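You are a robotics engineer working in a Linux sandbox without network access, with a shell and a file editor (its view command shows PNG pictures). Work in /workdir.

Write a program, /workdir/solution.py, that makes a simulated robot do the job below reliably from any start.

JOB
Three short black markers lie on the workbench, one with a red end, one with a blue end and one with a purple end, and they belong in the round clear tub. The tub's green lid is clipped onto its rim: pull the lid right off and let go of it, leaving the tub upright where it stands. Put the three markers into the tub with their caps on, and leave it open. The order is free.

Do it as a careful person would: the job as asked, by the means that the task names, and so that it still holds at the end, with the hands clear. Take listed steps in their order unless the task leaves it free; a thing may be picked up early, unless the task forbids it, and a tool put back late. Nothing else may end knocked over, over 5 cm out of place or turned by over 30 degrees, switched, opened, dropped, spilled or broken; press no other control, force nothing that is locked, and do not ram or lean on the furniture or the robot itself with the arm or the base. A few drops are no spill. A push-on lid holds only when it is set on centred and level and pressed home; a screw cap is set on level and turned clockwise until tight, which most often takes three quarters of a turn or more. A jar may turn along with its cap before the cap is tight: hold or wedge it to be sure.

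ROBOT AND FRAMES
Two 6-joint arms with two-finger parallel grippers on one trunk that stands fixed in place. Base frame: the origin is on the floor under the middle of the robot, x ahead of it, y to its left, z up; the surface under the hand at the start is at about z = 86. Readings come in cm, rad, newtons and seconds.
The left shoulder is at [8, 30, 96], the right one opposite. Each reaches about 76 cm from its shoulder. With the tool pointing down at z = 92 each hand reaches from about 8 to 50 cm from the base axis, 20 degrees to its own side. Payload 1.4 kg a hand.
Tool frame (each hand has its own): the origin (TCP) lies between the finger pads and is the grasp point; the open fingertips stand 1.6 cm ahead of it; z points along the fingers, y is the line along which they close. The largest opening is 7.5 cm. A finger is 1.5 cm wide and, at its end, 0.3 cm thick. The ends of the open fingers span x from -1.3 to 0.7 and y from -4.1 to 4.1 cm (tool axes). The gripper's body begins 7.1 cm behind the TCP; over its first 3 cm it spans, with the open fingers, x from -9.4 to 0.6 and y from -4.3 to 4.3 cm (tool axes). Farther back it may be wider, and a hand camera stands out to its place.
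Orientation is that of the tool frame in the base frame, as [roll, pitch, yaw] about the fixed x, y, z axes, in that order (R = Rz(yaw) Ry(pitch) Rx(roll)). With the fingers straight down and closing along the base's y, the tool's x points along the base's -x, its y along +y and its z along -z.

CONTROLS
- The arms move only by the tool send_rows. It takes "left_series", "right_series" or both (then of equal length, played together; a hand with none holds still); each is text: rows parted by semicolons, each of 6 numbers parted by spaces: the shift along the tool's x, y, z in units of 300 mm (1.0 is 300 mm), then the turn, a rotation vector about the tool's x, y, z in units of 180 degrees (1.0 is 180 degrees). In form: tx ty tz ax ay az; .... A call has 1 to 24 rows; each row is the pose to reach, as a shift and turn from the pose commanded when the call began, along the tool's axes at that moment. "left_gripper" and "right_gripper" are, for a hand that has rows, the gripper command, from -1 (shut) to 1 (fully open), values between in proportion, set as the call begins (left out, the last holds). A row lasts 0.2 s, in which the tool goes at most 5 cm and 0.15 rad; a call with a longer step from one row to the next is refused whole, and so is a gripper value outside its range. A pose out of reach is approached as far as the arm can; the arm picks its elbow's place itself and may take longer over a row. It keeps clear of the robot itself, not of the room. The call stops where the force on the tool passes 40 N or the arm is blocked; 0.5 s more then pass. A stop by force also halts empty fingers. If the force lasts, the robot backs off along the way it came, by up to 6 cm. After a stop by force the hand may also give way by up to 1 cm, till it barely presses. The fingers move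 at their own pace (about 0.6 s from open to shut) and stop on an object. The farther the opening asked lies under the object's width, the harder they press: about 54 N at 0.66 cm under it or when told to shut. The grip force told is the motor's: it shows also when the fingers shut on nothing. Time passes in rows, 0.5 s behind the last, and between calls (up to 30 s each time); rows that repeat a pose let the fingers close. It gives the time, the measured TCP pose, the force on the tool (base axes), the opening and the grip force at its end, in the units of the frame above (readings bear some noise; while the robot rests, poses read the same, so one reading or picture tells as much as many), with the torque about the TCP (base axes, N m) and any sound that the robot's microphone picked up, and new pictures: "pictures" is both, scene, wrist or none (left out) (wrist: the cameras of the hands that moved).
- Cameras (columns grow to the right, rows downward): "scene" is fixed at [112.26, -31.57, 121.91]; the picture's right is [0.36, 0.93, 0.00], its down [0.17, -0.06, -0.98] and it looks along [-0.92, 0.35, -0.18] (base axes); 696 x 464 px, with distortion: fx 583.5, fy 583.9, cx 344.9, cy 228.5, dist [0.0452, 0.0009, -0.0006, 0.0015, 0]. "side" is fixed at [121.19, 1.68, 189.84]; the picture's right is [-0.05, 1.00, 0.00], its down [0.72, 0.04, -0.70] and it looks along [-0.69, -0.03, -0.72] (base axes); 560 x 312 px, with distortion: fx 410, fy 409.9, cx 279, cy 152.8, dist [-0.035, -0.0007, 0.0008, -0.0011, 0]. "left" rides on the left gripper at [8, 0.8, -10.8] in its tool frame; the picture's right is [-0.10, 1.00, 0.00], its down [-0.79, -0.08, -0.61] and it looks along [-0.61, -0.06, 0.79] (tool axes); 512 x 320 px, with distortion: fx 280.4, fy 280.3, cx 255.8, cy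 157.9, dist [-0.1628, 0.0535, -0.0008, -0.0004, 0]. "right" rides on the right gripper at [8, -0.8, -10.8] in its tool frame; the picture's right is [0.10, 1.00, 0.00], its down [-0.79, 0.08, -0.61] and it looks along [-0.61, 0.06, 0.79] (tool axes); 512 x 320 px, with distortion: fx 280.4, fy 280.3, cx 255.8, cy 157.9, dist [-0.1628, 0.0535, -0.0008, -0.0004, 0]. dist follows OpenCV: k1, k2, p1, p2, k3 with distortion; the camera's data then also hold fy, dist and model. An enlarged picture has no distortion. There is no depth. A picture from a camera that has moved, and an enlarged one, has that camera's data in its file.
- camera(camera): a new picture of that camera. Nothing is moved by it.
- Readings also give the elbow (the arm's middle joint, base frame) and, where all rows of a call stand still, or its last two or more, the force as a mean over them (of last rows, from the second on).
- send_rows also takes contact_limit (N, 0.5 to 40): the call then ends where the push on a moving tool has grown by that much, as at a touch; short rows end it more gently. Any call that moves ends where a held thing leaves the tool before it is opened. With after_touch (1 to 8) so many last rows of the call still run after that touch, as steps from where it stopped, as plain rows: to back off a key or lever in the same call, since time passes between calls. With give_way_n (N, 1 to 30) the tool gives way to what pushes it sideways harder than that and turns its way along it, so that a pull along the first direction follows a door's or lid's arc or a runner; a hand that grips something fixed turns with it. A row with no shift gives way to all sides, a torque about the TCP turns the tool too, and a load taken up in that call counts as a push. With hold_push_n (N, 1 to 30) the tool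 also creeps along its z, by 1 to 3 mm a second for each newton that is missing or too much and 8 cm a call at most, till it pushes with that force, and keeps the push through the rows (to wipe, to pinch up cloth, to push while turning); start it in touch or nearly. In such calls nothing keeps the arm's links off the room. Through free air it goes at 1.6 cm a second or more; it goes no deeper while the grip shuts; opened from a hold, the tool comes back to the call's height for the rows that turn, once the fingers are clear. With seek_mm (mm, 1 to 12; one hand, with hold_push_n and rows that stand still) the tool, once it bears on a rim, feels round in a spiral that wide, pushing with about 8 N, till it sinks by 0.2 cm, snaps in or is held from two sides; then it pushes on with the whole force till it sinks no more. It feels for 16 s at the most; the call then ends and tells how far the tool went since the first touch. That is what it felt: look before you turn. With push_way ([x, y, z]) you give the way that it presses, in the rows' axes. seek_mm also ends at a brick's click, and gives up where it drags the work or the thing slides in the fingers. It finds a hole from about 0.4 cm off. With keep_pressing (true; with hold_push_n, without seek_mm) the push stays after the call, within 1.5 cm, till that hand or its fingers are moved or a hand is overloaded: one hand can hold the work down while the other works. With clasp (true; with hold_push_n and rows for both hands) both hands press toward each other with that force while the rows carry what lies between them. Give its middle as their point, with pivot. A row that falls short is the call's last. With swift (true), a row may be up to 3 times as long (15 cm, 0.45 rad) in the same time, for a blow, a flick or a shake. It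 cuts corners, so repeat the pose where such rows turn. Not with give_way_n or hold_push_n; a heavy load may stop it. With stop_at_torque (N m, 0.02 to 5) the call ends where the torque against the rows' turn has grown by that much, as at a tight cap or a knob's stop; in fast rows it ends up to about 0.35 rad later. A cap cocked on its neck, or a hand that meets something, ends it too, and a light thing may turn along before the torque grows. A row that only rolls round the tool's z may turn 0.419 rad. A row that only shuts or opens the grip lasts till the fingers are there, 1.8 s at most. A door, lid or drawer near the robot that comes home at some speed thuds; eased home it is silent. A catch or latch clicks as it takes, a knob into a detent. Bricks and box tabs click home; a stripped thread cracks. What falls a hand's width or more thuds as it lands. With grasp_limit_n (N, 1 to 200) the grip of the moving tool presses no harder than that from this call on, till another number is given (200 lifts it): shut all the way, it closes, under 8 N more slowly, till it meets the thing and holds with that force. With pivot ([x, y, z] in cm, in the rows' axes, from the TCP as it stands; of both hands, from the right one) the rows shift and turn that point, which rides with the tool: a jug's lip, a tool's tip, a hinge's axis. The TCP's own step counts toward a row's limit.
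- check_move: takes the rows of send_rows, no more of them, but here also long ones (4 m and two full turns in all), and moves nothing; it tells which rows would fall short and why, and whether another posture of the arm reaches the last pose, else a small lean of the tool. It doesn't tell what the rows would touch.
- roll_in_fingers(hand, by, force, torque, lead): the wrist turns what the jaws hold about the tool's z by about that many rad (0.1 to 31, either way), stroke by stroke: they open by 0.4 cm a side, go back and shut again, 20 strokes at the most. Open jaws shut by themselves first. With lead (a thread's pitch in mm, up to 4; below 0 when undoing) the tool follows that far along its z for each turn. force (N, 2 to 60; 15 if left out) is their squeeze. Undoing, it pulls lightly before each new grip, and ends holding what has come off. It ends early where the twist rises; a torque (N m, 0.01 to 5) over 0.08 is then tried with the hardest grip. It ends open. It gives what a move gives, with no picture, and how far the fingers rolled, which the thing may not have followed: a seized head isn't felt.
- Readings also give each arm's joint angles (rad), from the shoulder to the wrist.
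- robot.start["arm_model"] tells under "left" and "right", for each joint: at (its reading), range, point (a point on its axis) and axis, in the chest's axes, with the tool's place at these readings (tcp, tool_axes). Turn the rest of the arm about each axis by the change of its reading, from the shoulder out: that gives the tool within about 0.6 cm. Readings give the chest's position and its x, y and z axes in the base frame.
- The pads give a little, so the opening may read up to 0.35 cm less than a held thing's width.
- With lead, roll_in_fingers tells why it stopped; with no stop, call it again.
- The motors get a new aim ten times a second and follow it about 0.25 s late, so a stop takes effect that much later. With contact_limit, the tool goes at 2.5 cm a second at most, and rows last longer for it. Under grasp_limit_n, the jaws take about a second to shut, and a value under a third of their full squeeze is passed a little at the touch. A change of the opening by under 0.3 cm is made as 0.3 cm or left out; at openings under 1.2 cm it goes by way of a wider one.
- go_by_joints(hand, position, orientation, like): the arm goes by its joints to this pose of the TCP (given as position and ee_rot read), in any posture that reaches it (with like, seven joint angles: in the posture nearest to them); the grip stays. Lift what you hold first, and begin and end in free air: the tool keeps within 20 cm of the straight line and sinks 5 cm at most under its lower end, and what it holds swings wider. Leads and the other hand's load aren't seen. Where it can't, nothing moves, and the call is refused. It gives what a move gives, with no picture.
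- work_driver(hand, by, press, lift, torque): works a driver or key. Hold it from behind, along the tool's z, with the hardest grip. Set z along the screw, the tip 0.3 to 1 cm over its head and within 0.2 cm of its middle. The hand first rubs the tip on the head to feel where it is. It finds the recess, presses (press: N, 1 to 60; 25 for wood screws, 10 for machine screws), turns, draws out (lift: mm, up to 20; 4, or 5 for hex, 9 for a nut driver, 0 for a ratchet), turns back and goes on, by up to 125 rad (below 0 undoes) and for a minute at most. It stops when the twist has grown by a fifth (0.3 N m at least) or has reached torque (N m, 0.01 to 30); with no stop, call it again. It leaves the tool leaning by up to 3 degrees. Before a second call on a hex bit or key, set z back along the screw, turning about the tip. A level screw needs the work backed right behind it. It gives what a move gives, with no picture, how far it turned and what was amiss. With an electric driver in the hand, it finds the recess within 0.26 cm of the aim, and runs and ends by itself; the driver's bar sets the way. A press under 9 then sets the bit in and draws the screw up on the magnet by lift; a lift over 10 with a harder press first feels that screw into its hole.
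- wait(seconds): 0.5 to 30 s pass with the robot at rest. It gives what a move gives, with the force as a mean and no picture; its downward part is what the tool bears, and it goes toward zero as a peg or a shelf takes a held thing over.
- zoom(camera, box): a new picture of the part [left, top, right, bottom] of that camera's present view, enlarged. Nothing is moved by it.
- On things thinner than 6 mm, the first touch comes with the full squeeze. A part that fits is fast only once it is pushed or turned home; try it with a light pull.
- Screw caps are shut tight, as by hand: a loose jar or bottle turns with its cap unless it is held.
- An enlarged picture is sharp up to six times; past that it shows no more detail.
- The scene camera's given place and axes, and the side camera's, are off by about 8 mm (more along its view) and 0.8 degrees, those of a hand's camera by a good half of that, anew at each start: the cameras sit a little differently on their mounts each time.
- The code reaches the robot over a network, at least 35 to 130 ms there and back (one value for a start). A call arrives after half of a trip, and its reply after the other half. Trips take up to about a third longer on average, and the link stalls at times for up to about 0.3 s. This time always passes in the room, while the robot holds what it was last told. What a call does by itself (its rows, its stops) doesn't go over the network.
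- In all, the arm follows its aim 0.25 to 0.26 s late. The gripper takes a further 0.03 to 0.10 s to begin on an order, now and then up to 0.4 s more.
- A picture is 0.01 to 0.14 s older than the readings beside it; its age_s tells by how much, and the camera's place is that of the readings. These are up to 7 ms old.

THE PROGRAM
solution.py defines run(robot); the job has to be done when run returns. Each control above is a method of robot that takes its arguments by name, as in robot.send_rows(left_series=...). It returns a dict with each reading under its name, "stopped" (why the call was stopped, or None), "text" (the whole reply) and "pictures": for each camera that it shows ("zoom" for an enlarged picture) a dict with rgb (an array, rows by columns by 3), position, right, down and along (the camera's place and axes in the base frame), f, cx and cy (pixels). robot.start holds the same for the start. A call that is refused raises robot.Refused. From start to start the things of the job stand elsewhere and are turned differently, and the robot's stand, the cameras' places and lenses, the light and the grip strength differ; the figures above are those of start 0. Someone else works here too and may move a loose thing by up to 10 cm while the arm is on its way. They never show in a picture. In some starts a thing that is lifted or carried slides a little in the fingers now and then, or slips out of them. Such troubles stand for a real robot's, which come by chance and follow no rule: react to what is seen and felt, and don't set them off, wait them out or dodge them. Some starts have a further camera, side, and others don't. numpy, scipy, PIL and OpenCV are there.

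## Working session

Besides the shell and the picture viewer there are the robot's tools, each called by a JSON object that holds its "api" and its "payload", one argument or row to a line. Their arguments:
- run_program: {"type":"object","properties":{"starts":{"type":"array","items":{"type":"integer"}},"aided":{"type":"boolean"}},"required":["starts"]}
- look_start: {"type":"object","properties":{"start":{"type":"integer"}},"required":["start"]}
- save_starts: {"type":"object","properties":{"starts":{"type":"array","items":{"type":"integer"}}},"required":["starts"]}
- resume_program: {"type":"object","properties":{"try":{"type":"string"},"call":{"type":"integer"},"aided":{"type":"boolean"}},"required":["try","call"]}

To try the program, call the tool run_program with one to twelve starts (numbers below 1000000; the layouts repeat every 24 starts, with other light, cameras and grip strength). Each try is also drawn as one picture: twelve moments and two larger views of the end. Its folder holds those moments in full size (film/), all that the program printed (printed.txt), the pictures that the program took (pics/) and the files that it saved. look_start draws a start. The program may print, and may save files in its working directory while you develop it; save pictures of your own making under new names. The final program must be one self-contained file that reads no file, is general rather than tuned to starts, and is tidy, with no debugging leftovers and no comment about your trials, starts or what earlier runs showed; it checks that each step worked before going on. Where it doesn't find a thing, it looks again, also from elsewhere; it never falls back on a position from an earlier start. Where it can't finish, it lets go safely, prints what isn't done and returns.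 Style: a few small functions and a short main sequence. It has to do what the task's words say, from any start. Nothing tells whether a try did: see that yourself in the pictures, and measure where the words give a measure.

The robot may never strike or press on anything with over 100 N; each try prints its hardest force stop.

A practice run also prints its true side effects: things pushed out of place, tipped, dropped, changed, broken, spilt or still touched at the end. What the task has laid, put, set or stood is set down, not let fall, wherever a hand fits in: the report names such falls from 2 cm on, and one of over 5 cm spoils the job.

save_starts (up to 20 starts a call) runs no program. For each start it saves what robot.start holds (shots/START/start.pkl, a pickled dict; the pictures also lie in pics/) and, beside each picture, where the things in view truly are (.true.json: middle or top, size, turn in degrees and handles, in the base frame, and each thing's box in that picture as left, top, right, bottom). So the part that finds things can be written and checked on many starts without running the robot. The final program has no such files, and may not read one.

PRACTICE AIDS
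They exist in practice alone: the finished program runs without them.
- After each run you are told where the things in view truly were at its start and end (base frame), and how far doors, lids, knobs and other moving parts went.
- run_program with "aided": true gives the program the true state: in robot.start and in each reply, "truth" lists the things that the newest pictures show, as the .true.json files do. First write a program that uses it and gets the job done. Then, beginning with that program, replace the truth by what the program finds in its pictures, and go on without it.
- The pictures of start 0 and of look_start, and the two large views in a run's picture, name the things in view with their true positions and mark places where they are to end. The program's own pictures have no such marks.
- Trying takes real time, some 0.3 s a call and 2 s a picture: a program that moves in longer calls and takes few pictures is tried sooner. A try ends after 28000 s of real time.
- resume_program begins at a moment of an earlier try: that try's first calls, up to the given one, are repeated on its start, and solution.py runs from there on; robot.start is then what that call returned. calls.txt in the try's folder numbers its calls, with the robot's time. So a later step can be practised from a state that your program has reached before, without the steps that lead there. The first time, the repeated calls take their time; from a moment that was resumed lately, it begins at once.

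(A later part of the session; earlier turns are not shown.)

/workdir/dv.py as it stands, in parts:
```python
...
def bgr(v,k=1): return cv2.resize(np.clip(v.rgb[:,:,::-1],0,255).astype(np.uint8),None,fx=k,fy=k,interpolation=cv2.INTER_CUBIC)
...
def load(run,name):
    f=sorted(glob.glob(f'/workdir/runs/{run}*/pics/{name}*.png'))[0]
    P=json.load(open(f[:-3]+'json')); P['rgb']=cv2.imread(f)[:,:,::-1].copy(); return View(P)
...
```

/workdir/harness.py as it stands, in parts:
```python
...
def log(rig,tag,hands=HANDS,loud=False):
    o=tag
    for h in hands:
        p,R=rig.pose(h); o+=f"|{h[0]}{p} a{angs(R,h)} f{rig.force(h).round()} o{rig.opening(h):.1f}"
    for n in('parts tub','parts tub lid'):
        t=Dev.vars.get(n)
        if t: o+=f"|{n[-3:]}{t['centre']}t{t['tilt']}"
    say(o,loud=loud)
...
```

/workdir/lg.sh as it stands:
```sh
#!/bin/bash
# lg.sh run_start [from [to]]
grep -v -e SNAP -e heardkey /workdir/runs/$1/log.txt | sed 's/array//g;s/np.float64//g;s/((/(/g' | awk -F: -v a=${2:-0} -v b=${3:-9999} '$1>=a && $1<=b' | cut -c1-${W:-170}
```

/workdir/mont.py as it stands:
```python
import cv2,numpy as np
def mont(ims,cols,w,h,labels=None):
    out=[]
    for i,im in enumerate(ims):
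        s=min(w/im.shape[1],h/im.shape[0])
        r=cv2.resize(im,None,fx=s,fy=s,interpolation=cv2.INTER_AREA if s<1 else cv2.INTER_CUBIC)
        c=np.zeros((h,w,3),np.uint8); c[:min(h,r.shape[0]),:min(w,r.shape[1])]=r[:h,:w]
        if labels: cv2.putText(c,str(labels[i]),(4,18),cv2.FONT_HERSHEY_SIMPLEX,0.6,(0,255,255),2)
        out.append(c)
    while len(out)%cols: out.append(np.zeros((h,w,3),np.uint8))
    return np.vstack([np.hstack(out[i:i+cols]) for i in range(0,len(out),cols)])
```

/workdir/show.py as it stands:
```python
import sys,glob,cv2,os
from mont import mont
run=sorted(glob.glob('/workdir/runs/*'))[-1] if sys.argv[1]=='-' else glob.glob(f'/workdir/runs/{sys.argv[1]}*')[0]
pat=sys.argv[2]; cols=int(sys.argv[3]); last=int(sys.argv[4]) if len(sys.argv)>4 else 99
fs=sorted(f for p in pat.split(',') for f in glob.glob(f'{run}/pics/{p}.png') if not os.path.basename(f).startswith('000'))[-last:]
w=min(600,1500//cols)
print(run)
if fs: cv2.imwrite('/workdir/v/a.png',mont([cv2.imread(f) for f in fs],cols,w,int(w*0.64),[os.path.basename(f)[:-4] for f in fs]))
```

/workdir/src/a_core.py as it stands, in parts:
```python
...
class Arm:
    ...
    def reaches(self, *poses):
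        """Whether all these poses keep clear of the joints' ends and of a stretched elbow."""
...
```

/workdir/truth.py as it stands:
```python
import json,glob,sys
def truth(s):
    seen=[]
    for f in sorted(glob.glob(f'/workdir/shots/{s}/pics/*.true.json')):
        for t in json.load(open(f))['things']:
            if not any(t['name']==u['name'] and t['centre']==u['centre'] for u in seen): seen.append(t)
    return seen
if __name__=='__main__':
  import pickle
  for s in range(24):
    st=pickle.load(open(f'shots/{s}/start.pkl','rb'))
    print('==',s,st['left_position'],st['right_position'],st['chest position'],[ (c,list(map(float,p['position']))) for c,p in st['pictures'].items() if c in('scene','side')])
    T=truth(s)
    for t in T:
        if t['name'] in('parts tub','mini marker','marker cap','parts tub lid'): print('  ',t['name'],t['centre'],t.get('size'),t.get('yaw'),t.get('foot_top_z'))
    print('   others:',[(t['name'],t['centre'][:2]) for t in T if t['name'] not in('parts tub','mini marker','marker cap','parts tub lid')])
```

{"api": "resume_program", "payload": {
  "try": "024_start7",
  "call": 77,
  "aided": true
}}

```text
start 7: the program crashed; ended at 198 s after 77 calls; force stops 0; side effects: none; picture: runs/027_start7/film.png
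truly, at the start (base frame, cm): parts tub middle [57.0, -20.2, 91.5], turned -86.0 degrees; mini marker middle [47.3, -5.0, 86.9], turned -90.0 degrees; mini marker middle [53.3, 1.0, 86.9], turned -90.0 degrees; mini marker middle [47.3, 8.0, 86.9], turned -90.0 degrees; parts tub lid middle [57.0, -20.2, 96.7], turned -86.0 degrees; marker cap middle [44.3, 8.0, 86.9], turned -90.0 degrees; marker cap middle [44.3, -5.0, 86.9], turned -90.0 degrees; thick printed peg middle [65.5, -34.5, 87.5], turned -90.0 degrees; printed peg middle [67.0, -29.5, 87.5], turned -90.0 degrees; printed hook middle [68.1, -41.6, 86.4], turned -140.0 degrees; marker cap middle [50.3, 1.0, 86.9], turned -90.0 degrees; index card middle [68.0, -16.5, 86.1], turned -94.0 degrees; bent steel tab middle [72.2, 32.0, 88.7], turned to 40.0 degrees (shut -20.0, open 70.0); printed roller middle [72.8, 36.4, 89.5], turned -90.0 degrees; model gear middle [72.5, 19.2, 86.3], turned -84.0 degrees; model kit runner middle [71.0, 16.0, 86.3], turned -84.0 degrees
truly, at the end (base frame, cm): parts tub middle [58.3, -19.7, 91.5], turned -81.0 degrees; mini marker middle [40.0, -21.1, 86.8], turned -63.0 degrees; mini marker middle [57.9, -20.5, 87.2], turned 80.0 degrees; mini marker middle [43.0, 5.5, 86.8], turned -88.0 degrees; marker cap middle [40.1, 5.4, 86.8], turned -88.0 degrees; marker cap middle [37.3, -22.5, 86.8], turned -63.0 degrees; index card middle [68.5, -1.5, 86.1], turned -87.0 degrees; model wheel middle [69.7, 13.3, 86.3], turned -84.0 degrees; model kit runner middle [71.0, 16.0, 86.3], turned -84.0 degrees; marker cap middle [60.8, -21.0, 87.2], turned 80.0 degrees; model gear middle [72.5, 19.2, 86.3], turned -84.0 degrees; index card middle [68.0, -16.5, 86.1], turned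 -94.0 degrees; index card middle [79.0, -2.0, 86.1], turned -97.0 degrees; bent steel tab middle [72.2, 32.0, 88.7], turned to 40.0 degrees (shut -20.0, open 70.0); printed roller middle [72.8, 36.4, 89.5], turned -90.0 degrees; small socket screw middle [72.8, 42.2, 88.7], turned to 0.0 degrees (shut 0.0, open 200.0)
truly, parts that move: bent steel tab turns from -20 (shut) to 70 (open) degrees: 40 at the start, 40 to 40 on the way, 40 at the end; small socket screw turns from 0 (shut) to 200 (open) degrees: 0 at the start, 0 to 0 on the way, 0 at the end
[104.6 -42.5 137.2]
79: p 75
106: let go [52.0 -17.1 98.8] [58.3 -19.8 91.5]
110: p 60
137: let go [55.6 -20.8 98.7] [58.3 -19.8 91.5]
141: p 55
Traceback (most recent call last):
  File "solution.py", line 693, in run
    rig.grip(hand,0,hold=6,grasp_limit_n=15); rig.shift(hand,4*UP); rig.look(hand); rig.reach(hand,(np.r_[m[0]-8,m[1],101],R),tries=1)
                                                                                    ~~~~~~~~~^^^^^^^^^^^^^^^^^^^^^^^^^^^^^^^^^^^^^^^^^
  File "solution.py", line 655, in _dreach
    _reach(self,hand,goal,*a,**k); log(self,f'm{self.miss(hand,goal)[:3]}',[hand])
    ~~~~~~^^^^^^^^^^^^^^^^^^^^^^^
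  File "solution.py", line 206, in reach
    self.move({hand: self.miss(hand, goal)}, **options)
    ~~~~~~~~~^^^^^^^^^^^^^^^^^^^^^^^^^^^^^^^^^^^^^^^^^^
  File "solution.py", line 660, in _dmove
    try: _move(self,steps,*a,**k)
         ~~~~~^^^^^^^^^^^^^^^^^^^
  File "solution.py", line 195, in move
    raise Setback(stopped.split(";")[0])
<run_path>.Setback: stopped in row 4 (right hand): the held thing left the tool
```

```bash
cd /workdir && ./lg.sh 027_start7 | sed 's/|tub.*//' | cut -c1-90; python show.py 027_start7 '*right,*zoom' 6 24
```

```text
79: m[-0.1 0.1 -0 ]|l[33.1 29.9 104 ] a[-0 74 0] f[2 1 2] o2.1
79: p 75
80: m[-1 0.4 0.5]|r[38.3 -5.4 100.5] a[-0 76 -0] f[-4 -3 -4] o3.0
82: m[0 0.1 0.5]|r[44.4 -5.1 96.6] a[-2 76 -0] f[6 3 2] o4.5
85: m[-0.2 0.1 0.2]|r[45.9 -5.1 92.2] a[-1 75 -0] f[-0 -1 0] o4.5
87: m[-0.1 0 -1.6]|r[47.1 -5 88 ] a[2 75 0] f[-6 -3 6] o4.5
92: m[0.9 -0.6 1.4]|r[38.4 -4.4 99.6] a[-2 76 -0] f[1 1 -0] o1.6
94: m[4.2 -5.8 -1.2]|r[50.1 -14 102.2] a[9 70 1] f[-11 -4 -8] o1.6
98: m[7.6 -4.5 -1.3]|r[51 -14.8 102 ] a[9 69 1] f[-12 -4 -9] o1.6
101: m[7.3 -3.5 -2.8]|r[51.4 -15.9 101.5] a[9 70 1] f[-1 0 -2] o1.6
104: m[6.6 -2.5 -7.6]|r[52.1 -16.9 100.2] a[9 71 1] f[-6 -1 -4] o1.6
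106: let go [52.0 -17.1 98.8] [58.3 -19.8 91.5]
110: p 60
111: m[-7.8 13.2 -1.3]|r[51.1 -12.2 102.3] a[11 67 2] f[-7 -4 -6] o2.6
113: m[-3 4.1 -4 ]|r[50.6 -3.1 100 ] a[7 63 3] f[-3 -3 -2] o4.5
116: m[-0.1 0.9 -1.6]|r[50.3 0.1 93.3] a[-6 65 -2] f[2 1 1] o4.5
118: m[-1.6 -0.1 -1 ]|r[54.2 1.1 87.2] a[-6 61 -3] f[1 0 -1] o4.5
123: m[2.9 -0.8 2.3]|r[42.4 1.8 98.7] a[2 58 1] f[5 6 4] o1.6
125: m[0.4 1 -2.3]|r[53.9 -20.8 103.3] a[11 60 -0] f[-7 -0 -4] o1.6
129: m[2.5 1 -2 ]|r[57.5 -20.4 103.7] a[11 58 -0] f[-7 -1 -3] o1.6
132: m[3.7 1.1 -2 ]|r[57.6 -20.4 103.8] a[11 58 -0] f[-6 -1 -2] o1.6
135: m[2.9 1 -4.9]|r[57.9 -20.4 101.6] a[11 60 0] f[-17 -4 -12] o1.6
137: let go [55.6 -20.8 98.7] [58.3 -19.8 91.5]
138: heard: thud
141: p 55
142: m[-9.1 5.2 -3.4]|r[46.4 2.8 104.4] a[9 56 4] f[-6 -6 -4] o2.6
144: m[-0.4 -0.5 2 ]|r[41.2 8.5 93.5] a[-2 55 -0] f[4 6 3] o4.5
147: m[-0.1 0.2 1.5]|r[43.7 7.8 89.9] a[-2 56 -1] f[4 5 -1] o4.5
149: m[-2.1 -0.7 -2.5]|r[48.5 8.7 88.6] a[1 55 0] f[-6 -7 -1] o4.5
154: STOP stopped in row 4 (right hand): the held thing left the tool; the comma
/workdir/runs/027_start7
```

View /workdir/v/a.png

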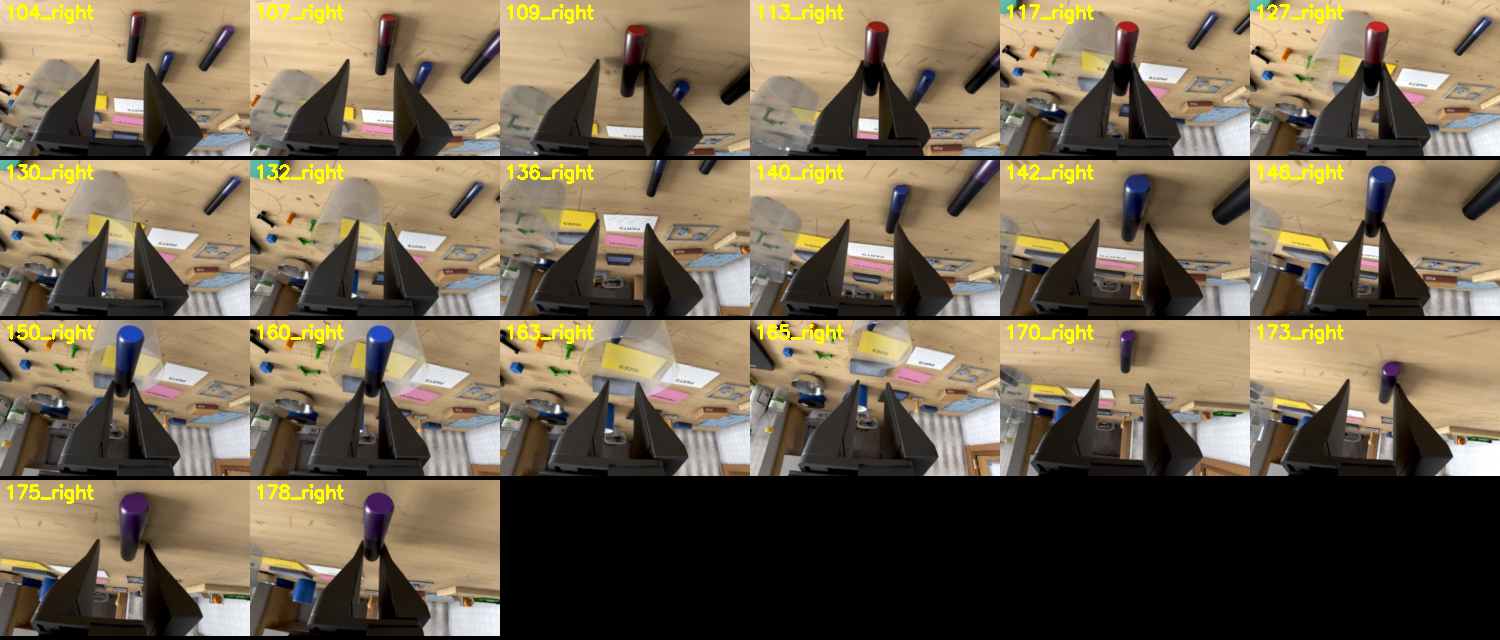

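```bash
cd /workdir
cat > t14.py <<'E'
from dv import *
runs=['022_start2','022_start20','023_start22','023_start5','023_start8','024_start13','024_start4','024_start7','024_start10']
def pics(run,pat): return [f.split('/')[-1][:-4] for f in sorted(glob.glob(f'runs/{run}/pics/*{pat}.png'))]
if __name__=='__main__':
  ims=[]
  for r in runs:
    v=load(r,pics(r,'right')[-1]); im=bgr(v)[:180,110:400]
    L=np.log(cv2.GaussianBlur(v.rgb,(0,0),.8)+20); c=(L[...,2]-L[...,0])[:180,110:400]
    ims+=[im,cv2.cvtColor(np.clip((c-np.median(c))*400+128,0,255).astype(np.uint8),8)]
  cv2.imwrite('v/a.png',mont(ims,6,290,180))
  ims=[bgr(load(r,pics(r,'left')[k])) for r in runs[:6] for k in [[i for i,n in enumerate(pics(r,'left')) if int(n[:3])>9][0]]]
  cv2.imwrite('v/b.png',mont(ims,3,450,280))
E
python t14.py
```

```text
(no output)
```

View /workdir/v/a.png

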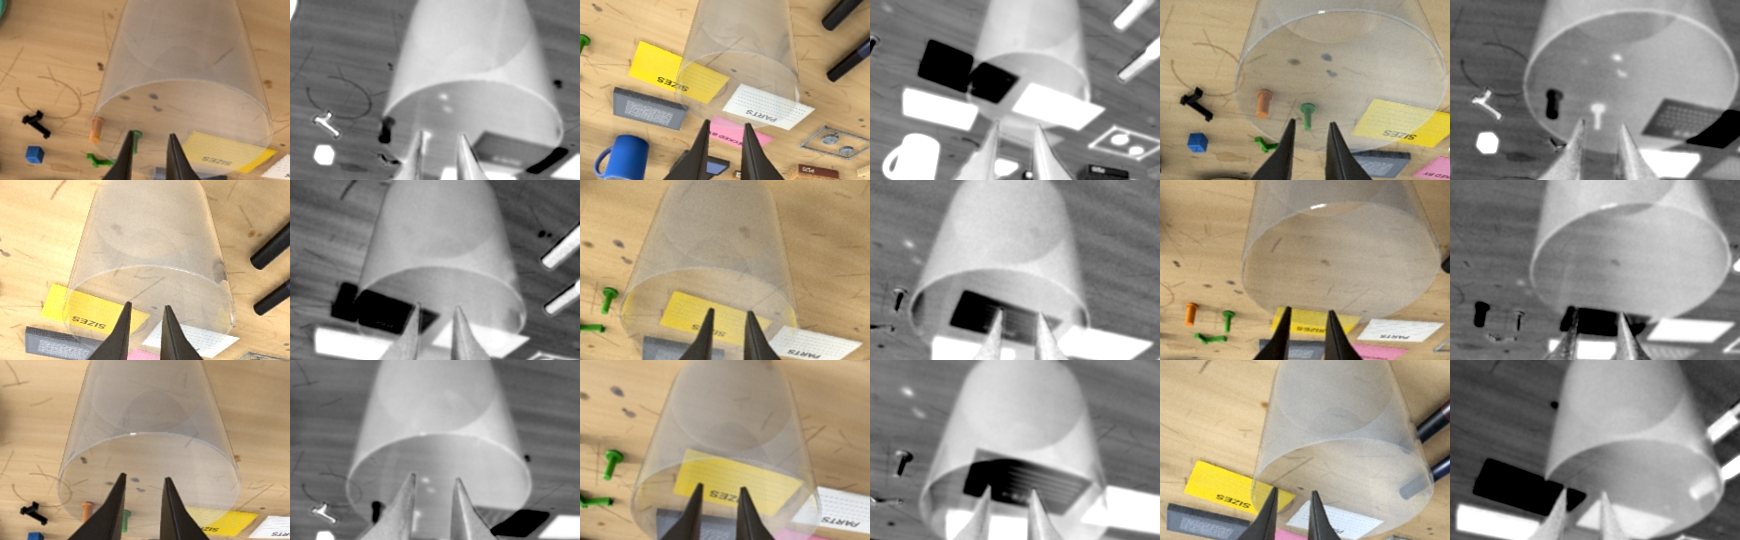

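View /workdir/v/b.png

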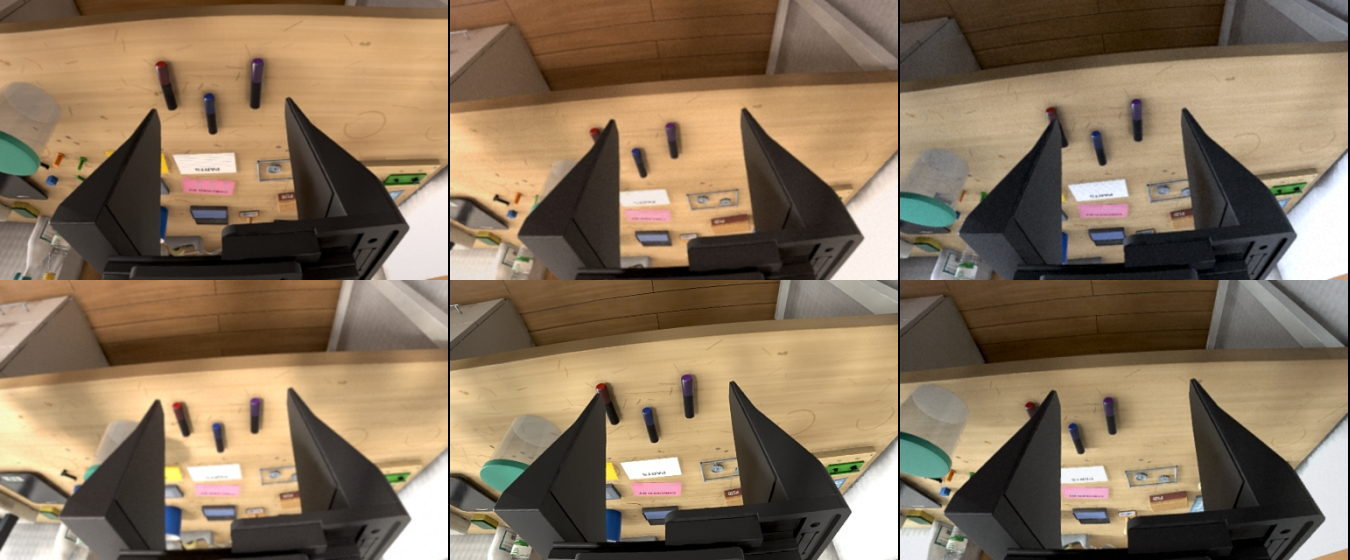

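```bash
cd /workdir && ls && wc -l src/* && cat src/a_core.py src/b_view.py
```

```text
cl.sh
dev.py
dv.py
e1.py
e2.py
e3.py
e4.py
e5.py
e6.py
e7.py
e8.py
exp.py
harness.py
ident.py
kin.py
lg.sh
lib.py
mk.py
mk.sh
mont.py
pics
runs
shots
show.py
solution.py
src
start0
t1.py
t10.py
t11.py
t12.py
t13.py
t14.py
t2.py
t3.py
t4.py
t5.py
t6.py
t7.py
t8.py
t9.py
truth.py
v
vis.py
x1.py
x2.py
x3.py
x4.py
x5.py
x6.py
x7.py
  216 src/a_core.py
  101 src/b_view.py
  103 src/c_lid.py
  186 src/f_open.py
  606 total
"""Pull the lid off the tub, lay it aside and put the three markers in.

Lengths are in cm, forces in N; headings and pitches are in degrees.
"""
import contextlib
import itertools
import re
from functools import partial

import cv2
import numpy as np
from scipy.optimize import least_squares
from scipy.spatial.transform import Rotation

HANDS = ("left", "right")
UP = np.array([0.0, 0.0, 1.0])
STILL = np.zeros(3)
TABLE = 86.0
TUB_RIM, TUB_FOOT, TUB_HEIGHT = 5.4, 5.0, 10.9
LID_RADIUS, LID_HEIGHT = 5.85, 1.1
LID_LEVEL = TABLE + TUB_HEIGHT - 0.25
MARKER_LENGTH, MARKER_RADIUS = 8.25, 0.85
FULL_OPENING = 7.5
FINGERTIP = np.array([0.1, 0.0, 1.55])
JOINTS = [0, 1, 3, 4, 5, 6]
JOINT_MARGIN = np.array([0.1, 0.1, 0.7, 0.12, 0.22, 0.1])
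JOINT_STIFFNESS = np.array([8000.0] * 3 + [1000.0] * 3)  # N cm / rad
JOINT_PLAY = np.array([3.5, 11, 7, 6, 5, 5]) / 1000  # rad by which friction holds a joint back


class Setback(Exception):
    """A step did not go as planned."""


# ---------------------------------------------------------------- geometry

def unit(v):
    return v / np.linalg.norm(v, axis=-1, keepdims=True)


def turn(rotvec):
    return Rotation.from_rotvec(rotvec).as_matrix()


def turn_between(a, b):
    return Rotation.from_matrix(b @ a.T).as_rotvec()


def tilt_to(normal, most=1.0):
    """The rotation that leans the vertical toward this normal, by no more than most (rad)."""
    lean = np.cross(UP, unit(normal))
    return turn(lean * min(1, most / (np.linalg.norm(lean) + 1e-9)))


def ahead(heading):
    return np.array([np.cos(np.radians(heading)), np.sin(np.radians(heading)), 0.0])


def attitude(heading, pitch, roll=0):
    """Tool axes with the fingers along a heading, pitched down, then rolled."""
    return Rotation.from_euler("ZYZ", [heading, 90 + pitch, roll], degrees=True).as_matrix()


def ring(radius, height, start=0.0, end=2 * np.pi, count=40):
    a = np.linspace(start, end, count)
    return np.c_[radius * np.cos(a), radius * np.sin(a), np.full(count, height)]


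# ---------------------------------------------------------------- the robot

class Arm:
    """Kinematics of one arm."""

    def __init__(self, model, chest):
        self.rest, self.limits, self.axes, self.points = (
            np.array(model[key], float)[JOINTS] for key in ("at", "range", "axis", "point"))
        self.points += chest
        self.tcp = np.array(model["tcp"]) + chest
        self.tool = np.array(model["tool_axes"]).T

    def forward(self, angles):
        """The tool's position, axes and Jacobian at these joint angles."""
        rot, shift, joints = np.eye(3), np.zeros(3), []
        for axis, point, angle in zip(self.axes, self.points, angles - self.rest):
            joints.append((rot @ axis, rot @ point + shift))
            step = cv2.Rodrigues(axis * angle)[0]
            shift = shift + rot @ (point - step @ point)
            rot = rot @ step
        position = rot @ self.tcp + shift
        axes, points = map(np.array, zip(*joints))
        return position, rot @ self.tool, np.c_[np.cross(axes, position - points), axes].T

    def solve(self, position, rot):
        """Joint angles for a pose, or None where it is out of reach."""
        angles, weight = self.rest.copy(), np.array([1, 1, 1, 20, 20, 20.0])
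        for _ in range(40):
            p, r, jac = self.forward(angles)
            miss = weight * np.r_[position - p, turn_between(r, rot)]
            if np.linalg.norm(miss) < 0.05:
                return angles
            jac = weight[:, None] * jac
            step = np.linalg.solve(jac.T @ jac + np.eye(6), jac.T @ miss)
            angles = np.clip(angles + step * min(1, 0.4 / np.abs(step).max()), *self.limits.T)
        return None

    def reaches(self, *poses):
        """Whether all these poses keep clear of the joints' ends and of a stretched elbow."""
        for pose in poses:
            angles = self.solve(*pose)
            if angles is None or (np.abs(angles[:, None] - self.limits).min(1) < JOINT_MARGIN).any():
                return False
        return True


class Rig:
    """The robot, commanded in the base frame."""

    def __init__(self, robot):
        self.robot, self.now = robot, dict(robot.start)
        chest = np.array(self.now["chest position"])
        self.arms = {h: Arm(self.now["arm_model"][h], chest) for h in HANDS}
        self.fixed_cameras = [c for c in self.now["pictures"] if c not in HANDS]
        self.aim = {h: self.pose(h)[1] for h in HANDS}
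        self.mount = {h: np.zeros(3) for h in HANDS}
        self.lead = {h: np.zeros(6) for h in HANDS}
        self.lid_loose = False

    def call(self, name, **arguments):
        before = {h: self.angles(h) for h in HANDS}
        reply = getattr(self.robot, name)(**arguments)
        self.now.update(reply)
        for sound in re.findall("pop|snap", str(reply.get("heard"))):
            self.lid_loose = sound == "pop"
        for hand in HANDS:
            self.lead[hand] = self.lead_for(hand, self.angles(hand) - before[hand], 0.003)
            if reply.get("stopped"):
                self.aim[hand], self.lead[hand] = self.pose(hand)[1], np.zeros(6)
        return reply

    def angles(self, hand):
        return np.array(self.now[hand + "_joint angles"])[JOINTS]

    def jacobian(self, hand):
        return self.arms[hand].forward(self.angles(hand))[2]

    def lead_for(self, hand, change, least):
        """How far the command is ahead of each joint, once they have turned that way."""
        return np.where(np.abs(change) > least, np.sign(change) * JOINT_PLAY, self.lead[hand])

    def pose(self, hand):
        rot = Rotation.from_euler("xyz", self.now[hand + "_ee_rot"]).as_matrix()
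        return np.array(self.now[hand + "_position"]), rot

    def force(self, hand):
        return np.array(self.now[hand + "_wrist_force"])

    def opening(self, hand):
        return self.now[hand + "_opening"]

    def miss(self, hand, goal):
        """The shift and turn from where the hand is to a goal pose."""
        position, rot = self.pose(hand)
        return np.r_[goal[0] - position, turn_between(rot, goal[1])]

    def give(self, hand, force):
        """The shift and turn of the command that make the fingertips push so."""
        jac = self.jacobian(hand)
        wrench = np.r_[force, np.cross(self.pose(hand)[1] @ FINGERTIP, force)]
        return jac @ (jac.T @ wrench / JOINT_STIFFNESS)

    def take_up_play(self, hand, step):
        """What to add to a step so that the joints which reverse start at once."""
        jac = self.jacobian(hand)
        lead = self.lead_for(hand, np.linalg.lstsq(jac, step, rcond=1e-4)[0], 0.001)
        extra, self.lead[hand] = jac @ (lead - self.lead[hand]), lead
        return extra

    def move(self, steps, pace=3.0, hold=1, opening=None, free=True, **options):
        """Shift and turn the hands, {hand: step}."""
        count = max(np.linalg.norm(s[:3]) / pace + np.linalg.norm(s[3:]) / min(0.11, pace / 15)
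                    for s in steps.values())
        count = int(np.clip(np.ceil(count), 1, 24 - hold))
        for hand, step in steps.items():
            extra = self.take_up_play(hand, step) if free else 0
            rows = [extra + step * min(1, (i + 1) / count) for i in range(count + hold)]
            axes = self.aim[hand]
            options[hand + "_series"] = "; ".join(
                " ".join(f"{v:.5f}" for v in np.r_[row[:3] @ axes / 30, row[3:] @ axes / np.pi])
                for row in rows)
            if opening is not None:
                options[hand + "_gripper"] = 2 * opening / FULL_OPENING - 1
            self.aim[hand] = turn(rows[-1][3:]) @ axes
        stopped = self.call("send_rows", **options).get("stopped")
        if stopped:
            raise Setback(stopped.split(";")[0])

    def shift(self, hand, shift, **options):
        self.move({hand: np.r_[shift, STILL]}, **options)

    def grip(self, hand, opening, hold=2, **options):
        self.shift(hand, STILL, hold=hold, opening=opening, **options)

    def reach(self, hand, goal, within=0.5, tries=4, **options):
        """Go straight to a pose, and make up for what the soft joints fall short."""
        for _ in range(tries):
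            self.move({hand: self.miss(hand, goal)}, **options)
            if np.linalg.norm(self.miss(hand, goal) * [1, 1, 1, 5, 5, 5]) < within:
                break

    def look(self, camera):
        view = View(self.call("camera", camera=camera)["pictures"][camera])
        if camera in HANDS:
            view.ride_on(self.pose(camera), self.mount[camera], self.opening(camera))
        return view


# ---------------------------------------------------------------- pictures

FINGER_HULL = np.array([[0.6, 0, 1.6], [-1.3, 0, 1.0], [-8, 0, -6], [0.6, 0, -6],
                        [0.6, 0.35, 1.6], [0.6, 2.9, -4.5], [0.6, 3.2, -6], [-8, 3.2, -6]])
FINGER_END = np.array([[0.6, 0.75, -1.2], [0.6, 0.53, 0.2], [0.6, 0.3, 1.55], [0.6, 0, 1.55],
                       [-0.3, 0, 1.55], [-0.65, 0, 1.33], [-1.2, 0, 0.68]])
PALM = np.array([[x, y, -5.2] for x in (0.8, -9) for y in (-7, 0, 7)] +
                [[3.5, y, -8.0] for y in (-7, 0, 7)])


def finger(points, side, opening):
    return (points + [0, opening / 2, 0]) * [1, side, 1]


class View:
    """A picture with its camera; clear marks what the own hand does not hide."""

    def __init__(self, picture):
        self.rgb = picture["rgb"].astype(np.float32)
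        self.eye = np.array(picture["position"], float)
        self.axes = np.array([picture[key] for key in ("right", "down", "along")], float)
        self.f = picture["f"]
        self.matrix = np.array([[self.f, 0, picture["cx"]],
                                [0, picture.get("fy", self.f), picture["cy"]], [0, 0, 1.0]])
        self.dist = np.array(picture.get("dist", np.zeros(5)), float)
        self.clear = np.zeros(self.rgb.shape[:2], np.float32)
        self.clear[3:-3, 3:-3] = 1

    def ride_on(self, pose, mount, opening):
        position, rot = pose
        self.eye = self.eye + rot @ mount
        for hull in (finger(FINGER_HULL, -1, opening), finger(FINGER_HULL, 1, opening), PALM):
            outline = cv2.convexHull(self.project(position + hull @ rot.T).astype(np.int32))
            cv2.fillConvexPoly(self.clear, outline, 0)
            cv2.polylines(self.clear, [outline], True, 0, 5)

    def project(self, points):
        local = (np.reshape(points, (-1, 3)) - self.eye) @ self.axes.T
        depth = np.maximum(local[:, 2], 0.5 * np.hypot(local[:, 0], local[:, 1]) + 1e-3)
        flat = local[:, :2] / depth[:, None]
        r2 = (flat ** 2).sum(1, keepdims=True)
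        bent = flat * (1 + self.dist[0] * r2 + self.dist[1] * r2 ** 2)
        pixels = bent * np.diag(self.matrix)[:2] + self.matrix[:2, 2]
        return pixels.reshape(np.shape(points)[:-1] + (2,))

    def rays(self, pixels):
        flat = cv2.undistortPointsIter(np.reshape(pixels, (-1, 1, 2)).astype(float), self.matrix,
                                       self.dist, None, None, (3, 30, 1e-7))[:, 0]
        return unit(np.c_[flat, np.ones(len(flat))] @ self.axes)

    def on_level(self, pixels, height):
        rays = self.rays(pixels)
        return self.eye + rays * (height - self.eye[2]) / rays[:, 2:]


def sample(image, pixels):
    places = np.reshape(pixels, (-1, pixels.shape[-2], 2)).astype(np.float32)
    return cv2.remap(image, places, None, cv2.INTER_LINEAR).reshape(pixels.shape[:-1] + image.shape[2:])


def across(view, *curves):
    """The points of these curves, and the picture's unit normals to them."""
    normals = [unit(np.gradient(view.project(c), axis=0)) @ [[0, -1], [1, 0]] for c in curves]
    return np.vstack(curves), np.vstack(normals)


def climb(score, start, spread, count=300, rounds=9):
    """The parameters near start that score best, by rounds of ever closer trials."""
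    rng, best, cover = np.random.default_rng(0), np.array(start, float), np.diag(np.square(spread))
    for _ in range(rounds):
        trials = np.vstack([best, rng.multivariate_normal(best, cover, count)])
        elite = trials[np.argsort(-score(trials))[:count // 12]]
        best, cover = elite[0], 0.15 * cover + np.cov(elite.T)
    return best


def densify(line, count):
    """Points along a picture's polyline, with the normals to their left."""
    length = np.r_[0, np.cumsum(np.linalg.norm(np.diff(line, axis=0), axis=1))]
    at = np.linspace(0, length[-1], count)
    points = np.c_[np.interp(at, length, line[:, 0]), np.interp(at, length, line[:, 1])]
    return points, unit(np.gradient(points, axis=0)) @ [[0, -1], [1, 0]]


def mount_error(view, pose):
    """How far the hand camera sits off its given place, from the open fingertips."""
    position, rot = pose
    light = cv2.GaussianBlur(np.log(view.rgb[..., 0] + 15), (0, 0), 0.8)
    shifts = np.mgrid[-24:24.1:0.5, -24:24.1:0.5].reshape(2, -1).T
    tips, seen = [], []
    for side in (-1, 1):
        end = position + finger(FINGER_END, side, FULL_OPENING) @ rot.T
        points, normals = densify(view.project(end), 50)
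        places, out = points + shifts[:, None], -side * normals
        edge = np.tanh(2 * (sample(light, places + out) - sample(light, places - out)))
        tips.append(end[2])
        seen.append(view.project(end[2]) + shifts[edge.mean(1).argmax()])
    fit = least_squares(lambda m: (view.project(np.array(tips) - rot @ m) - seen).ravel(), STILL)
    return fit.x if np.linalg.norm(fit.x) < 1.6 and fit.cost < 4 else None
```

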